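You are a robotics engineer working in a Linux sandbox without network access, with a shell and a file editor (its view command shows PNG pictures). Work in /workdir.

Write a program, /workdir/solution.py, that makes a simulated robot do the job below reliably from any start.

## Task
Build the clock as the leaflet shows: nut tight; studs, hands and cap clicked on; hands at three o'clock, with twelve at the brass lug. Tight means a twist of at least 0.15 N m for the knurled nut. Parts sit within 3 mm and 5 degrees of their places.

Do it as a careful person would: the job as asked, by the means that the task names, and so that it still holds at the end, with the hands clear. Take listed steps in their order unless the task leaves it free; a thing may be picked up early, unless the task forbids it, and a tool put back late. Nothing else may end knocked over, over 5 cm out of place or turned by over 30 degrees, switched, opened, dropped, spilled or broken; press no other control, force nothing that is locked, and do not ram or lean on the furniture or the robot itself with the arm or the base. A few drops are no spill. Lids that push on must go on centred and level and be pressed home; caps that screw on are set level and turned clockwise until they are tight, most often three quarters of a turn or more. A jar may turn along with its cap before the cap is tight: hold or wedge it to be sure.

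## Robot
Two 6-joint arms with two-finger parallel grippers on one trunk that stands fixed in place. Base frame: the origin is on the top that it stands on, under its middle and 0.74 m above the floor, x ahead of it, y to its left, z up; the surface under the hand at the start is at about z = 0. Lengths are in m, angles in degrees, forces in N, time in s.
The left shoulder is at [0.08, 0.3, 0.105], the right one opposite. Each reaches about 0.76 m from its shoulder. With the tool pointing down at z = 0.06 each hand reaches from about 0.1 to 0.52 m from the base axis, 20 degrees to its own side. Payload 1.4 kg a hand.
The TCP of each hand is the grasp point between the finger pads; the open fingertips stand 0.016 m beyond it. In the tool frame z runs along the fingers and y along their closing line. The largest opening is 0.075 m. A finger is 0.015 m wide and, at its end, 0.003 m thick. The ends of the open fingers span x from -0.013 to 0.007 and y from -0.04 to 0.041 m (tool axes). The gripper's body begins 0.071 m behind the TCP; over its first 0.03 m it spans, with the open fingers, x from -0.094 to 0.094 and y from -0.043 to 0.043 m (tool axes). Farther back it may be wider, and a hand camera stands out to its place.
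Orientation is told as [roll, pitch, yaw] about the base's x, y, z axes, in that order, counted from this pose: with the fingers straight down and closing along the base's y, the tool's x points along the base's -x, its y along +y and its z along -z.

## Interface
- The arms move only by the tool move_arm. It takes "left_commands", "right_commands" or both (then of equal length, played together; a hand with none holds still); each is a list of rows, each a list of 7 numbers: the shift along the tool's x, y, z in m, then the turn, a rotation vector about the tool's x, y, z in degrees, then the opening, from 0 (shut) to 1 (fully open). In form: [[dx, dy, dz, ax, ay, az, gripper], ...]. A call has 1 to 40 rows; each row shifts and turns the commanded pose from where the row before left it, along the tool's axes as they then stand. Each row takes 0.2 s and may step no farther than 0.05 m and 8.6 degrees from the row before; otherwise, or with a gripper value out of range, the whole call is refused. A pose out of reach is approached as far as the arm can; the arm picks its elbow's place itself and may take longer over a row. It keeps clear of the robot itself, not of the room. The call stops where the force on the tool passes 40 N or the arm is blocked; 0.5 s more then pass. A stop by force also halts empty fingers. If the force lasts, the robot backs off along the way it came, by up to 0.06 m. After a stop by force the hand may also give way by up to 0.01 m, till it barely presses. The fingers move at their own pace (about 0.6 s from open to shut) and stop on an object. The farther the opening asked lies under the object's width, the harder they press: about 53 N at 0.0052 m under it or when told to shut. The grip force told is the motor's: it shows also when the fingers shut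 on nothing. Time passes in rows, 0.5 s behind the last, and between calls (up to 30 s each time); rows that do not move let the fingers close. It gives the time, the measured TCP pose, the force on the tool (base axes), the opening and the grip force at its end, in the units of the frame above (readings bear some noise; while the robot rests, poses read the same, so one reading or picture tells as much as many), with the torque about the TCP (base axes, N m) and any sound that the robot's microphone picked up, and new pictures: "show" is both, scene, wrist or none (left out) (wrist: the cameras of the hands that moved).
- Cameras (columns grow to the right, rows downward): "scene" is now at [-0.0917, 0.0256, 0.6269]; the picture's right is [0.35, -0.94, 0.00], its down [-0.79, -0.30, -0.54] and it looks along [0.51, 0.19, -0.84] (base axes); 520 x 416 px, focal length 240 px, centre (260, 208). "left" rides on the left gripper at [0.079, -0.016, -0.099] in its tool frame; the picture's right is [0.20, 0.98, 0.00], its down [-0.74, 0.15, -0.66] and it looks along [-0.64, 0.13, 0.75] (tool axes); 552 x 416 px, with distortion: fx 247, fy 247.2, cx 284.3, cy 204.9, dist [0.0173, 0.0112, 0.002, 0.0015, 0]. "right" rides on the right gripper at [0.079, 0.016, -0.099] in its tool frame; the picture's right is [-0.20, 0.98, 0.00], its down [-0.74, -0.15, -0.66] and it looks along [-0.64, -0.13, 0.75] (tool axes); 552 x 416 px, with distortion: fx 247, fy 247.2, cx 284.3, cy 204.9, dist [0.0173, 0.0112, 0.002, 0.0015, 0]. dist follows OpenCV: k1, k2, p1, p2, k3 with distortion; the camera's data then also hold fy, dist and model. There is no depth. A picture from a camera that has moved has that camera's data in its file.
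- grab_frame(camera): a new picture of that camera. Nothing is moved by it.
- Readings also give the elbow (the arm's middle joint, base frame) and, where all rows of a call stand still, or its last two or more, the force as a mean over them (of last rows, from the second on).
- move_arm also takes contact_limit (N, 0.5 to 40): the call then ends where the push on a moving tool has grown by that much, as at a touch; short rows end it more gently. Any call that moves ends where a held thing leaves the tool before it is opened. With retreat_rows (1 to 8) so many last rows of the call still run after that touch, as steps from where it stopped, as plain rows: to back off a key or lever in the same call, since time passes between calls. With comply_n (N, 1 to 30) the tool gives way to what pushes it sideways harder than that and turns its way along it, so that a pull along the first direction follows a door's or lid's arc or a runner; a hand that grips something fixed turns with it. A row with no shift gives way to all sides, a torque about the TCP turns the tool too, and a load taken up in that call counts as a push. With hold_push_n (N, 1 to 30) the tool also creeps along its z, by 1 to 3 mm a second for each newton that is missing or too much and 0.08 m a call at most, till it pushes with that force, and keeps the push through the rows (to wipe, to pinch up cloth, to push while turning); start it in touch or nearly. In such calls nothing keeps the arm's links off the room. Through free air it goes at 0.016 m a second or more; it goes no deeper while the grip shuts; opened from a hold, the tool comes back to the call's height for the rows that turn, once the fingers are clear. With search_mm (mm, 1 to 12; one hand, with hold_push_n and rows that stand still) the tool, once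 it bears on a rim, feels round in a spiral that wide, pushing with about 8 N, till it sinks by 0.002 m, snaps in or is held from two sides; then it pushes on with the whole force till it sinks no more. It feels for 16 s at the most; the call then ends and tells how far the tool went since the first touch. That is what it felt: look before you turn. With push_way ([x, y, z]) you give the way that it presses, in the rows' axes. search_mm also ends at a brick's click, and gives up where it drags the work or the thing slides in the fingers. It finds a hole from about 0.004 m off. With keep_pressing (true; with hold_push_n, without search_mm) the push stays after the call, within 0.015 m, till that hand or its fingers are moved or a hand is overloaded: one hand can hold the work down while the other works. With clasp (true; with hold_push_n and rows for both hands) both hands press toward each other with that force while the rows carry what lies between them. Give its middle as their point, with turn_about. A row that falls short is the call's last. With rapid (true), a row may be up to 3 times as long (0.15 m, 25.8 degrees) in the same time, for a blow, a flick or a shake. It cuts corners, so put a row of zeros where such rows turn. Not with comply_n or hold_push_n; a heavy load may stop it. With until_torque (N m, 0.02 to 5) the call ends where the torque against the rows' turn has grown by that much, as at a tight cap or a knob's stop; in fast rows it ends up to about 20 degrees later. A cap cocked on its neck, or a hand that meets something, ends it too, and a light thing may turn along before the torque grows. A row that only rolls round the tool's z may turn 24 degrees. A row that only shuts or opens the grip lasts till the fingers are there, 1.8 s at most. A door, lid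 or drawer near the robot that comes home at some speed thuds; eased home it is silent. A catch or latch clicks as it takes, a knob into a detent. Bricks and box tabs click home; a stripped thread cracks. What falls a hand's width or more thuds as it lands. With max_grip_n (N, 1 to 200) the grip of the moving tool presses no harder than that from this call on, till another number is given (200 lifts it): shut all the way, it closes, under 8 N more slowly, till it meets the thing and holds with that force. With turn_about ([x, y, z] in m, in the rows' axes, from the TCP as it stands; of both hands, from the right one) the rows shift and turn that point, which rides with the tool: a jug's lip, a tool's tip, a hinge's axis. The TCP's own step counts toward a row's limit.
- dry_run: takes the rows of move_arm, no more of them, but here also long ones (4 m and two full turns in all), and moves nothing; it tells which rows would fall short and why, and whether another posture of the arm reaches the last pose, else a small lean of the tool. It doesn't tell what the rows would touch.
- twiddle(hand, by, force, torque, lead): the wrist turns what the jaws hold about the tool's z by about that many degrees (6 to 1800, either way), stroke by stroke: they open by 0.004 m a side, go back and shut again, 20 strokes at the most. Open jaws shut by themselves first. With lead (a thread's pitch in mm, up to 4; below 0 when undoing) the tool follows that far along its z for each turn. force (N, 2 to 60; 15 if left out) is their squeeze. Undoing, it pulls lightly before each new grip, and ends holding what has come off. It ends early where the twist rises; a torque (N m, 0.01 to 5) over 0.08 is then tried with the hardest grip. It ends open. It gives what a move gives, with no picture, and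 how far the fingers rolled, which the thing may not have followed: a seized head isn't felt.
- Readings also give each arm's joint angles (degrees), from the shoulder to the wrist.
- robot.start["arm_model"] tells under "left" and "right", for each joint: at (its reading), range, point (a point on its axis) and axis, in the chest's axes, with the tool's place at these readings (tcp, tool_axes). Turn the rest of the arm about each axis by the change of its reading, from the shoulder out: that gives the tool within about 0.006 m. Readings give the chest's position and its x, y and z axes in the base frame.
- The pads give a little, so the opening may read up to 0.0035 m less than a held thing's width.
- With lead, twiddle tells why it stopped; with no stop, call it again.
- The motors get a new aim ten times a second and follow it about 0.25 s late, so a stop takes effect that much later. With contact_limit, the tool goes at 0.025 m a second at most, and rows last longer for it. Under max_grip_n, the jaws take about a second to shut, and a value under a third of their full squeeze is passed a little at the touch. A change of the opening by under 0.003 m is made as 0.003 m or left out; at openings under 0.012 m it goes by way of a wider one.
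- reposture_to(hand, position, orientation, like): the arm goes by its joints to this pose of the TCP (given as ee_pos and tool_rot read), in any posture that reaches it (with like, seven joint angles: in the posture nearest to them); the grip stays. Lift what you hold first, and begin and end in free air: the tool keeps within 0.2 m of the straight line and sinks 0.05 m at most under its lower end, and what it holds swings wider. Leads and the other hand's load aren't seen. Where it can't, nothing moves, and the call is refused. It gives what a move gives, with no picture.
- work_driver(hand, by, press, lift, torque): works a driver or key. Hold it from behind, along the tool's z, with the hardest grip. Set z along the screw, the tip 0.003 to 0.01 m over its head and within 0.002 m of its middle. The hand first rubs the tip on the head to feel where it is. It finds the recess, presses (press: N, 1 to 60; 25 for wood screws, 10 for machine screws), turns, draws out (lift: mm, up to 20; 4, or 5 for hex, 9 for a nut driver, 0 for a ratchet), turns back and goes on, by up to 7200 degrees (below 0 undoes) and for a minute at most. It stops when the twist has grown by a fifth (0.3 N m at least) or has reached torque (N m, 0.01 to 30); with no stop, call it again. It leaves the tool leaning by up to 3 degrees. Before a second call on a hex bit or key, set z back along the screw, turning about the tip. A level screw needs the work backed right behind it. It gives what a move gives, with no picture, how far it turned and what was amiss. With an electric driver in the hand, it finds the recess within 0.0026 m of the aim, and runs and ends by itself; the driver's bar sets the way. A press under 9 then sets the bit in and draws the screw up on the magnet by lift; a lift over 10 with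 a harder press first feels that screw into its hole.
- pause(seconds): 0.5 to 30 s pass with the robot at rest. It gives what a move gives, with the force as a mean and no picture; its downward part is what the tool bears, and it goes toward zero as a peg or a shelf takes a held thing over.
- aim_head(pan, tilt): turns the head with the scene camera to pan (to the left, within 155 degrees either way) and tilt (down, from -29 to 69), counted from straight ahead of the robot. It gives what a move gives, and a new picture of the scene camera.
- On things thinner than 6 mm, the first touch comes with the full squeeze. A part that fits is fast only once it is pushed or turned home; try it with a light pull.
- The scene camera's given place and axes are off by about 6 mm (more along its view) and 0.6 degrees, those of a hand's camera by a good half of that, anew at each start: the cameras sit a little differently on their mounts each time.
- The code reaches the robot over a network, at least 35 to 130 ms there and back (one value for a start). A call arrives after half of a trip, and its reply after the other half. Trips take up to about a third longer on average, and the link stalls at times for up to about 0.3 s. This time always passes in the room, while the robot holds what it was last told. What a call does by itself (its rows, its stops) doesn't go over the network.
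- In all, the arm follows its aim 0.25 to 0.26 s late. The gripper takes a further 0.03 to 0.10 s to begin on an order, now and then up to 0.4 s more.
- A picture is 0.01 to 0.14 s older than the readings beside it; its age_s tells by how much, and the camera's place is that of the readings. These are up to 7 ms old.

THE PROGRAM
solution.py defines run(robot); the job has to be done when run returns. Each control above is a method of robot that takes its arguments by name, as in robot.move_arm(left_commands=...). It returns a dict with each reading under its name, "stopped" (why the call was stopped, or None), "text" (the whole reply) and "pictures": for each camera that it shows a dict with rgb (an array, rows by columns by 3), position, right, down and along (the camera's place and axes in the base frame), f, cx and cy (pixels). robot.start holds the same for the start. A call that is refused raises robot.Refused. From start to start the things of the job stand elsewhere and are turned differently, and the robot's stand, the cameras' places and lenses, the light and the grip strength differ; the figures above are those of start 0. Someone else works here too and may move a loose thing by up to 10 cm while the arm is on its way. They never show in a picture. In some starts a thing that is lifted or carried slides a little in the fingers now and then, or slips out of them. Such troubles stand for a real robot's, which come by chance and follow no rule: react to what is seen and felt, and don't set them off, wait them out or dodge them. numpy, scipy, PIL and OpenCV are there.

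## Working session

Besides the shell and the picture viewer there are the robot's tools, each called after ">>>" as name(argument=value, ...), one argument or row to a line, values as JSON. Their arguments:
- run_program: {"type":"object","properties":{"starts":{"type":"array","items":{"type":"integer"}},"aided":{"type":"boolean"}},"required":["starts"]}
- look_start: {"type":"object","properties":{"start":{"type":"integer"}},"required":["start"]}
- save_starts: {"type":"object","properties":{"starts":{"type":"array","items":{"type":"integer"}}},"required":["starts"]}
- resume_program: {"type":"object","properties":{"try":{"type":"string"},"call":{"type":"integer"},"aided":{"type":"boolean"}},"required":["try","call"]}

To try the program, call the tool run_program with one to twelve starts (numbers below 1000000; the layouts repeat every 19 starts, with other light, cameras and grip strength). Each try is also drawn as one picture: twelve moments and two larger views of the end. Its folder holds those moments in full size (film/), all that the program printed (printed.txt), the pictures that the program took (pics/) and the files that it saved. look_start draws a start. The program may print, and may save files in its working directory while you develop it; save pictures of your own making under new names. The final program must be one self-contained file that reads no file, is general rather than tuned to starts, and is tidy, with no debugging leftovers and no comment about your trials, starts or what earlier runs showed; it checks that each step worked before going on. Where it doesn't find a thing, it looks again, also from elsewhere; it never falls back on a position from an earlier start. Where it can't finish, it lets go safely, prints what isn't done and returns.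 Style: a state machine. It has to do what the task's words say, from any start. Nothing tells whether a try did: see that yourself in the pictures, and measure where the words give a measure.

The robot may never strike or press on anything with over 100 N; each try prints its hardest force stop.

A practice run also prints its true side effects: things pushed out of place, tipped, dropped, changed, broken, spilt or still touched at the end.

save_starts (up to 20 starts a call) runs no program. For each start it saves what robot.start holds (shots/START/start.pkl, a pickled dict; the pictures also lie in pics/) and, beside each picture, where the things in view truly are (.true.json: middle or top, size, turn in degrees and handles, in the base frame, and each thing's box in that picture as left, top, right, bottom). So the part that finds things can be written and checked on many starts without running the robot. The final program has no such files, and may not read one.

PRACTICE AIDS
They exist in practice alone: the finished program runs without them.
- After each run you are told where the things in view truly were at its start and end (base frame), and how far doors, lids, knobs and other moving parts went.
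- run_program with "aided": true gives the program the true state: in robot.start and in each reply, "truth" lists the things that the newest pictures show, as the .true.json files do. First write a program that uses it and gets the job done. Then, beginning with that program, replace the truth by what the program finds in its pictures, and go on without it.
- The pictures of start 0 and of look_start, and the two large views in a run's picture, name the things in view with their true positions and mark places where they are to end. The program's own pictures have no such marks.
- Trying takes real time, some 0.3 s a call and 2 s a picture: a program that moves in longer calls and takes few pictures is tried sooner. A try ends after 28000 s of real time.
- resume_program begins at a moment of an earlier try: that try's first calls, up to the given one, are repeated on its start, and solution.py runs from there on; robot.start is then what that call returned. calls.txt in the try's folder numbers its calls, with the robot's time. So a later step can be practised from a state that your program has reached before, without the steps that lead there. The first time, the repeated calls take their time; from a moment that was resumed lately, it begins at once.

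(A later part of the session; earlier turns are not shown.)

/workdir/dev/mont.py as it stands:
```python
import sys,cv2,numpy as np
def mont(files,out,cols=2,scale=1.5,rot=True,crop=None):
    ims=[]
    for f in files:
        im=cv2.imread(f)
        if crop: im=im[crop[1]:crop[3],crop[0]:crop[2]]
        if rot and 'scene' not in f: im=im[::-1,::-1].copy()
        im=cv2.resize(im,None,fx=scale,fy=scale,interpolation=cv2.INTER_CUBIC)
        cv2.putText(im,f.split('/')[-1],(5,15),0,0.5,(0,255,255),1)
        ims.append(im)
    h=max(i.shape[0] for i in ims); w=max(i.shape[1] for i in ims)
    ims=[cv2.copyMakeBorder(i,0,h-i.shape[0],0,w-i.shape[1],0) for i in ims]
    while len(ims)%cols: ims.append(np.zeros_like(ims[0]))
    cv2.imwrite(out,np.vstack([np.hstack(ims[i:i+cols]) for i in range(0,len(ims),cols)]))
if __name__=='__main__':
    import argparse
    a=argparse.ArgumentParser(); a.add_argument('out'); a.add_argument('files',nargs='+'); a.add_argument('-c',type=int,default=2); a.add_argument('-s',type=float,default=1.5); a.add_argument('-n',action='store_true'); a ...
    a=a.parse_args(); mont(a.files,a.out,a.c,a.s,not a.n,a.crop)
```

```bash
cd /workdir; cat runs/004_start0/printed.txt | cut -c1-200; ls runs/004_start0/ runs/004_start0/pics | grep -v json | tr '\n' ' '
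```

```text
l 1.6 cmd [0.47 0.3  0.2 ] [  0. -30.   0.] err [-0.7 -0.8 -3.5] [ 0.   0.6 -0.2] F [-1.0, 0.6, -1.2] [0.1, 14.6, 0.0, 73.7, 62.2, 89.9, -0.1] 0.0749
l 3.2 cmd [0.52 0.29 0.3 ] [  0. -55.   0.] err [ 0.4 -0.7 -5.1] [ 0.   0.6 -0.3] F [-0.5, 0.3, 0.7] [1.7, 9.1, 0.0, 70.1, 46.4, 91.2, 0.8] 0.0749
l 4.5 cmd [0.55 0.26 0.3 ] [  0. -50.   0.] err [ 0.  -1.6  1.1] [-0.1 -0.3 -0.1] F [-0.8, 0.4, 0.2] [6.0, 23.9, 0.0, 45.5, 60.3, 94.6, 3.9] 0.0749
l 5.7 cmd [0.55 0.19 0.3 ] [  0. -50.   0.] err [-0.6 -2.  -0.1] [-0.1 -0.2 -0.1] F [-4.3, 0.9, -3.3] [15.9, 29.3, 0.0, 37.0, 64.6, 102.0, 10.4] 0.0749
SKIP unreachable [0.55 0.12 0.3 ] [  0. -50.   0.] 1 [ 25.  39.  22.  72. 109.  16.]
l 7.9 cmd [0.4  0.3  0.13] [0. 0. 0.] err [ 1.1 -0.7 -0.2] [ 0.1 -0.5  0.2] F [-0.5, -0.9, 0.5] [0.1, 25.2, 0.0, 72.5, 81.8, 90.1, 0.4] 0.0749
l 9.6 cmd [0.27 0.38 0.16] [0. 0. 0.] err [ 1.1  0.2 -2.5] [ 0.3  0.2 -0. ] F [1.5, 0.4, 0.5] [-17.2, -0.5, 0.0, 97.7, 82.9, 90.4, -17.3] 0.0749
l 10.8 cmd [0.27 0.38 0.12] [ 0. 10.  0.] err [-1.8  0.3  0.3] [ 0.  -0.1  0. ] F [0.7, 0.4, 1.2] [-16.0, 7.0, 0.0, 100.7, 81.8, 92.7, -15.7] 0.0749
l 12.1 cmd [0.26 0.38 0.08] [ 0. 15.  0.] err [ 0.2 -0.2  0.9] [-0.2 -0.4 -0.1] F [-0.9, 1.1, 0.7] [-15.7, 10.8, 0.0, 107.1, 76.2, 93.7, -15.4] 0.0749
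l 13.4 cmd [0.26 0.38 0.12] [0. 0. 0.] err [-0.3 -0.1  0.1] [ 0.5  0.1 -0. ] F [0.6, 0.2, -0.1] [-17.8, -3.4, 0.0, 109.1, 74.3, 90.5, -17.8] 0.0749
l 15.4 cmd [0.32 0.15 0.12] [0. 5. 0.] err [ 0.4 -0.6  1.7] [ 0.2 -0.3 -0.2] F [2.3, -0.7, 0.9] [25.5, 18.9, 0.0, 84.2, 81.3, 88.2, 25.1] 0.0749
l 16.6 cmd [0.31 0.15 0.07] [ 0. 10.  0.] err [ 0.2 -0.3  2.6] [ 0.1 -0.3 -0. ] F [0.4, -0.8, 0.0] [25.1, 21.9, 0.0, 92.7, 74.2, 86.0, 24.8] 0.0749
l 19.9 cmd [0.31 0.15 0.07] [  0.   0. -90.] err [ 0.4  1.  -0.6] [-0.   0.2  0.1] F [1.0, 0.6, 0.5] [37.6, 11.0, 0.0, 105.2, 64.0, 89.9, -52.4] 0.0749
l 23.1 cmd [0.27 0.15 0.07] [0. 0. 0.] err [ 0.2 -0.6 -0.6] [ 0.   0.3 -0.4] F [0.5, 0.0, -0.1] [30.6, 6.8, 0.0, 110.2, 63.3, 89.8, 30.2] 0.0749
l 25.0 cmd [0.36 0.3  0.12] [0. 0. 0.] err [0.1 2.1 0.3] [ 0.3 -0.1  0.1] F [-0.2, 0.2, -0.3] [-0.2, 15.7, 0.0, 87.8, 76.5, 90.3, -0.1] 0.0749
SKIP unreachable [ 0.41 -0.03  0.1 ] [ 0.  0. 30.] 5 [33. 49. 40. 91. 90.  7.]
SKIP unreachable [ 0.41  -0.02   0.085] [ 0.  0. 30.] 5 [34. 50. 42. 89. 90.  8.]
r 27.4 cmd [ 0.43  -0.02   0.085] [  0. -20.  30.] err [-0.9  0.6  1.5] [ 0.2  0.1 -0. ] F [-1.1, -1.7, -1.1] [37.4, 34.8, 0.0, 67.7, 57.6, 92.3, 7.1] 0.0749
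r 30.4 cmd [ 0.41  -0.02   0.085] [  0.   0. 110.] err [3.8 3.5 0.3] [ 1.  -0.6 -0.2] F [-3.8, -2.7, -1.9] [43.7, 48.1, 0.0, 45.6, 85.2, 89.7, -66.1] 0.0749
r 33.5 cmd [ 0.22 -0.1   0.12] [-0. 10. 25.] err [-0.6 -0.2 -0.3] [-0.3 -0.   0.4] F [0.3, 0.6, -0.3] [45.8, 13.8, 0.0, 92.8, 83.0, 86.7, 20.3] 0.0749
r 34.7 cmd [ 0.22 -0.1   0.07] [ 0.  0. 25.] err [ 1.3 -1.   1.3] [-0.1  0.3 -0.3] F [2.0, 0.4, 1.2] [47.2, 6.8, 0.0, 109.7, 63.8, 89.9, 22.5] 0.0749
r 36.1 cmd [ 0.26 -0.03  0.05] [ 0.  0. 25.] err [0.4 0.1 1.6] [ 0.1 -0.  -0.1] F [-1.5, -0.7, -0.1] [50.2, 24.3, 0.0, 91.8, 63.8, 89.9, 25.3] 0.0749
r 37.6 cmd [ 0.3  -0.1   0.05] [ 0.  0. 25.] err [ 0.5  0.6 -1.5] [-0.3  0.4 -0.4] F [0.8, 1.1, -0.2] [37.9, 20.8, 0.0, 97.6, 62.1, 90.0, 13.4] 0.0749
r 38.8 cmd [ 0.23 -0.12  0.05] [ 0.  0. 25.] err [-0.6  0.1  1.2] [-0.3  0.5 -0.3] F [-0.3, 0.8, 0.8] [43.4, 6.6, 0.0, 114.8, 59.2, 90.0, 18.7] 0.0749
r 40.0 cmd [ 0.17  -0.12   0.055] [ 0.  0. 25.] err [-2.1  0.7  0.8] [-0.3  0.3 -0.2] F [-0.5, -1.5, -0.4] [53.3, -2.6, 0.0, 123.2, 59.8, 89.9, 28.5] 0.0749
r 41.7 cmd [ 0.3  -0.2   0.08] [ 0.  0. 25.] err [-0.6  0.1 -1.1] [-0.1 -0.3  0.1] F [-0.7, -0.7, 0.6] [23.2, 7.6, 0.0, 106.9, 65.3, 90.2, -1.9] 0.0749
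r 42.5 cmd [ 0.301 -0.2    0.08 ] [ 0.  0. 25.] err [-0.5  0.6 -0.9] [-0.1 -0.3 -0. ] F [-0.2, 0.6, -0.7] [23.1, 7.9, 0.0, 106.7, 65.3, 90.2, -1.9] 0.0749
r 43.3 cmd [ 0.302 -0.2    0.08 ] [ 0.  0. 25.] err [-0.3  0.3  0. ] [-0.1 -0.2  0.1] F [-0.9, -0.4, 0.6] [23.0, 8.1, 0.0, 106.2, 65.6, 90.2, -2.1] 0.0749
r 44.2 cmd [ 0.303 -0.2    0.08 ] [ 0.  0. 25.] err [-1.3  0.3  0. ] [-0.1 -0.3  0.1] F [-1.0, -0.4, 0.5] [23.0, 8.1, 0.0, 106.2, 65.6, 90.2, -2.1] 0.0749
r 45.0 cmd [ 0.304 -0.2    0.08 ] [ 0.  0. 25.] err [-0.8  0.3 -0.4] [-0.1 -0.2  0.1] F [-0.4, -0.4, -1.1] [22.9, 8.4, 0.0, 105.9, 65.6, 90.2, -2.2] 0.0749
r 45.8 cmd [ 0.305 -0.2    0.08 ] [ 0.  0. 25.] err [-1.8  0.4 -0.3] [-0.1 -0.2  0.1] F [-0.8, -0.2, 0.7] [22.9, 8.4, 0.0, 105.9, 65.6, 90.2, -2.2] 0.0749
r 46.6 cmd [ 0.306 -0.2    0.08 ] [ 0.  0. 25.] err [-1.   0.3  0.2] [-0.2 -0.1  0.1] F [-2.5, -0.8, -1.0] [22.7, 8.8, 0.0, 105.3, 65.8, 90.2, -2.3] 0.0749
r 47.5 cmd [ 0.305 -0.2    0.08 ] [ 0.  0. 25.] err [0.1 0.5 0.2] [-0.1 -0.2  0.1] F [-0.4, 0.2, -0.1] [22.8, 8.7, 0.0, 105.4, 65.8, 90.2, -2.3] 0.0749
r 48.3 cmd [ 0.304 -0.2    0.08 ] [ 0.  0. 25.] err [-0.3 -0.1 -0.9] [-0.2  0.   0.1] F [0.0, 0.5, -0.1] [22.8, 8.7, 0.0, 105.7, 65.7, 90.2, -2.3] 0.0749
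r 49.1 cmd [ 0.303 -0.2    0.08 ] [ 0.  0. 25.] err [ 0.4 -0.1 -1.4] [-0.3  0.1  0.1] F [1.5, 0.2, 1.0] [22.8, 8.7, 0.0, 105.9, 65.6, 90.2, -2.3] 0.0749
r 49.9 cmd [ 0.302 -0.2    0.08 ] [ 0.  0. 25.] err [ 1.2 -0.2 -1.4] [-0.3  0.1  0.1] F [0.7, 0.7, 0.0] [22.8, 8.7, 0.0, 105.9, 65.7, 90.2, -2.3] 0.0749
r 50.7 cmd [ 0.301 -0.2    0.08 ] [ 0.  0. 25.] err [ 0.2 -0.5 -1.9] [-0.3  0.2  0.2] F [-0.3, 0.1, 0.0] [22.9, 8.4, 0.0, 106.4, 65.5, 90.2, -2.3] 0.0749
r 51.5 cmd [ 0.3  -0.2   0.08] [ 0.  0. 25.] err [ 0.8 -0.3 -1.4] [-0.3  0.1  0.2] F [0.8, 1.9, -0.1] [23.0, 8.2, 0.0, 106.4, 65.5, 90.2, -2.2] 0.0749
r 52.4 cmd [ 0.3   -0.199  0.08 ] [ 0.  0. 25.] err [ 0.7 -1.2 -1.4] [-0.2  0.1  0.2] F [0.2, 0.0, -0.6] [23.0, 8.2, 0.0, 106.4, 65.6, 90.2, -2.2] 0.0749
r 53.2 cmd [ 0.3   -0.198  0.08 ] [ 0.  0. 25.] err [ 0.5 -1.  -1.5] [-0.2  0.1  0.2] F [-0.1, -0.6, 0.5] [23.2, 8.2, 0.0, 106.4, 65.6, 90.2, -2.0] 0.0749
r 54.1 cmd [ 0.3   -0.197  0.08 ] [ 0.  0. 25.] err [ 0.  -1.2 -1.6] [-0.2  0.1  0.2] F [0.3, -0.7, -0.4] [23.4, 8.2, 0.0, 106.4, 65.6, 90.2, -1.8] 0.0749
r 55.0 cmd [ 0.3   -0.196  0.08 ] [ 0.  0. 25.] err [ 0.  -1.  -1.1] [-0.1  0.   0.2] F [-1.1, -0.6, -0.2] [23.6, 8.3, 0.0, 106.3, 65.6, 90.2, -1.6] 0.0749
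r 55.8 cmd [ 0.3   -0.195  0.08 ] [ 0.  0. 25.] err [-0.5 -1.1 -1.2] [-0.1  0.   0.2] F [-0.7, 0.9, -0.7] [23.8, 8.2, 0.0, 106.3, 65.6, 90.1, -1.4] 0.0749
r 56.6 cmd [ 0.3   -0.194  0.08 ] [ 0.  0. 25.] err [ 0.2 -0.5 -0.7] [-0.  -0.1  0.2] F [0.7, -0.4, 1.3] [24.0, 8.3, 0.0, 106.1, 65.5, 90.1, -1.2] 0.0749
r 57.4 cmd [ 0.3   -0.195  0.08 ] [ 0.  0. 25.] err [ 0.5 -0.5 -0.6] [-0.1 -0.   0.1] F [-0.3, -0.2, -0.2] [23.8, 8.3, 0.0, 106.1, 65.6, 90.1, -1.3] 0.0749
r 58.2 cmd [ 0.3   -0.196  0.08 ] [ 0.  0. 25.] err [ 0.5 -0.1 -0.6] [-0.1 -0.   0. ] F [0.3, 0.3, 0.3] [23.7, 8.3, 0.0, 106.1, 65.6, 90.1, -1.4] 0.0749
r 59.0 cmd [ 0.3   -0.197  0.08 ] [ 0.  0. 25.] err [ 0.7  0.4 -0.7] [-0.1 -0.2 -0. ] F [0.3, 0.0, 0.7] [23.6, 8.2, 0.0, 106.2, 65.6, 90.2, -1.5] 0.0749
r 59.9 cmd [ 0.3   -0.198  0.08 ] [ 0.  0. 25.] err [ 1.   0.7 -0.7] [-0.2 -0.1 -0. ] F [0.1, 0.5, -0.2] [23.4, 8.2, 0.0, 106.2, 65.6, 90.2, -1.6] 0.0749
r 60.7 cmd [ 0.3   -0.199  0.08 ] [ 0.  0. 25.] err [ 1.   0.  -0.6] [-0.2  0.   0. ] F [1.1, -0.1, 0.4] [23.2, 8.2, 0.0, 106.2, 65.6, 90.2, -1.9] 0.0749
r 61.5 cmd [ 0.3  -0.2   0.08] [ 0.  0. 25.] err [ 0.9  0.5 -0.5] [-0.2  0.   0.1] F [0.7, 0.2, 0.6] [23.1, 8.2, 0.0, 106.2, 65.7, 90.2, -2.0] 0.0749
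r 62.3 cmd [ 0.3   -0.2    0.081] [ 0.  0. 25.] err [ 0.9  0.5 -1.5] [-0.2  0.   0.1] F [0.2, 1.0, 0.5] [23.1, 8.2, 0.0, 106.2, 65.7, 90.2, -2.0] 0.0749
r 63.1 cmd [ 0.3   -0.2    0.082] [ 0.  0. 25.] err [-0.2  0.1 -1.6] [-0.2  0.1  0.1] F [0.7, 0.5, -0.6] [23.1, 8.0, 0.0, 106.2, 66.0, 90.2, -2.0] 0.0749
r 63.9 cmd [ 0.3   -0.2    0.083] [ 0.  0. 25.] err [-1.  -0.2 -1.5] [-0.2  0.2  0.1] F [0.6, 0.7, -0.9] [23.1, 7.9, 0.0, 106.2, 66.3, 90.2, -2.0] 0.0749
r 64.8 cmd [ 0.3   -0.2    0.084] [ 0.  0. 25.] err [-1.2 -0.5 -1.5] [-0.3  0.3  0.1] F [-1.0, -0.1, -0.9] [23.1, 7.8, 0.0, 106.1, 66.5, 90.2, -2.1] 0.0749
r 65.6 cmd [ 0.3   -0.2    0.085] [ 0.  0. 25.] err [-1.1 -0.6 -1.5] [-0.3  0.3  0.1] F [0.0, 0.8, 0.5] [23.1, 7.8, 0.0, 105.8, 66.8, 90.2, -2.1] 0.0749
r 66.4 cmd [ 0.3   -0.2    0.086] [ 0.  0. 25.] err [-1.9  0.  -2. ] [-0.3  0.3  0.2] F [-0.1, 0.3, -0.9] [23.2, 7.7, 0.0, 105.8, 66.9, 90.2, -2.0] 0.0749
r 67.2 cmd [ 0.3   -0.2    0.085] [ 0.  0. 25.] err [-1.4 -0.5 -1.3] [-0.2  0.2  0.1] F [0.5, 0.7, 0.3] [23.1, 7.7, 0.0, 105.8, 66.8, 90.2, -2.1] 0.0749
r 68.0 cmd [ 0.3   -0.2    0.084] [ 0.  0. 25.] err [-0.7 -0.3 -0.5] [-0.2  0.1  0.1] F [-0.1, 0.6, -0.4] [23.1, 7.7, 0.0, 105.8, 66.7, 90.2, -2.1] 0.0749
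r 68.9 cmd [ 0.3   -0.2    0.083] [ 0.  0. 25.] err [ 0.  -0.1  0.4] [-0.2  0.   0.1] F [-0.2, 0.2, -0.5] [23.1, 7.7, 0.0, 105.8, 66.5, 90.2, -2.1] 0.0749
r 69.7 cmd [ 0.3   -0.2    0.082] [ 0.  0. 25.] err [0.  0.  0.5] [-0.2 -0.1  0.1] F [-0.1, 0.9, 0.7] [23.1, 7.7, 0.0, 106.0, 66.3, 90.2, -2.1] 0.0749
r 70.5 cmd [ 0.3   -0.2    0.081] [ 0.  0. 25.] err [-0.1  0.   0.7] [-0.2 -0.1  0.1] F [0.0, 0.3, 0.4] [23.1, 7.7, 0.0, 106.2, 66.0, 90.2, -2.1] 0.0749
r 71.3 cmd [ 0.3  -0.2   0.08] [ 0.  0. 25.] err [0.2 0.  1.2] [-0.1 -0.2  0.1] F [0.9, -0.3, 0.2] [23.1, 7.7, 0.0, 106.3, 65.9, 90.2, -2.0] 0.0749
r 73.0 cmd [ 0.3  -0.2   0.08] [ 0.  0. 25.] err [0.  0.3 0.2] [-0.1 -0.2  0.2] F [-0.7, 0.5, 0.7] [23.1, 7.7, 0.0, 106.6, 65.6, 90.2, -2.0] 0.056
r 74.6 cmd [ 0.3  -0.2   0.08] [ 0.  0. 25.] err [0.3 0.5 0.1] [-0.1 -0.3  0.2] F [-0.3, 0.7, 1.0] [23.2, 7.7, 0.0, 106.6, 65.5, 90.2, -2.0] 0.0381
r 76.2 cmd [ 0.3  -0.2   0.08] [ 0.  0. 25.] err [-0.9  0.2 -0.8] [-0.2 -0.1  0.2] F [-0.1, -0.5, -1.0] [23.2, 7.7, 0.0, 106.8, 65.4, 90.2, -2.0] 0.023
r 77.8 cmd [ 0.3  -0.2   0.08] [ 0.  0. 25.] err [-1.   0.2 -0.8] [-0.2 -0.1  0.2] F [0.7, 0.7, 0.0] [23.2, 7.7, 0.0, 106.8, 65.5, 90.2, -2.0] 0.0109
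r 79.5 cmd [ 0.3  -0.2   0.08] [ 0.  0. 25.] err [-1.   0.2 -0.8] [-0.2 -0.1  0.2] F [-0.6, 0.2, -0.9] [23.2, 7.7, 0.0, 106.8, 65.5, 90.2, -2.0] 0.0
runs/004_start0/: calls.txt film film.png log.pkl pics printed.txt solution.py  runs/004_start0/pics: 000_left.png 000_right.png 000_scene.png 002_left.png 003_left.png 004_left.png 007_left.png 008_left.png 010_left.png 012_left.png 013_left.png 015_left.png 016_left.png 019_right.png 020_right.png 022_right.png 023_right.png 024_right.png 026_right.png 027_right.png 028_right.png 028_scene.png 071_right.png 072_right.png 074_right.png 075_right.png 076_right.png 
```

```bash
cd /workdir; P=runs/004_start0/pics; python3 dev/mont.py pics/a.png $P/00{2,3,4}_left.png $P/007_left.png -s 1.8;  python3 dev/mont.py pics/b.png $P/0{08,10,12,13,15,16}_left.png -s 1.5; python3 dev/mont.py pics/c.png $P/0{19,20,22,23}_right.png -s 1.8; python3 dev/mont.py pics/d.png $P/0{24,26,27,28}_right.png -s 1.8
```

```text
(no output)
```

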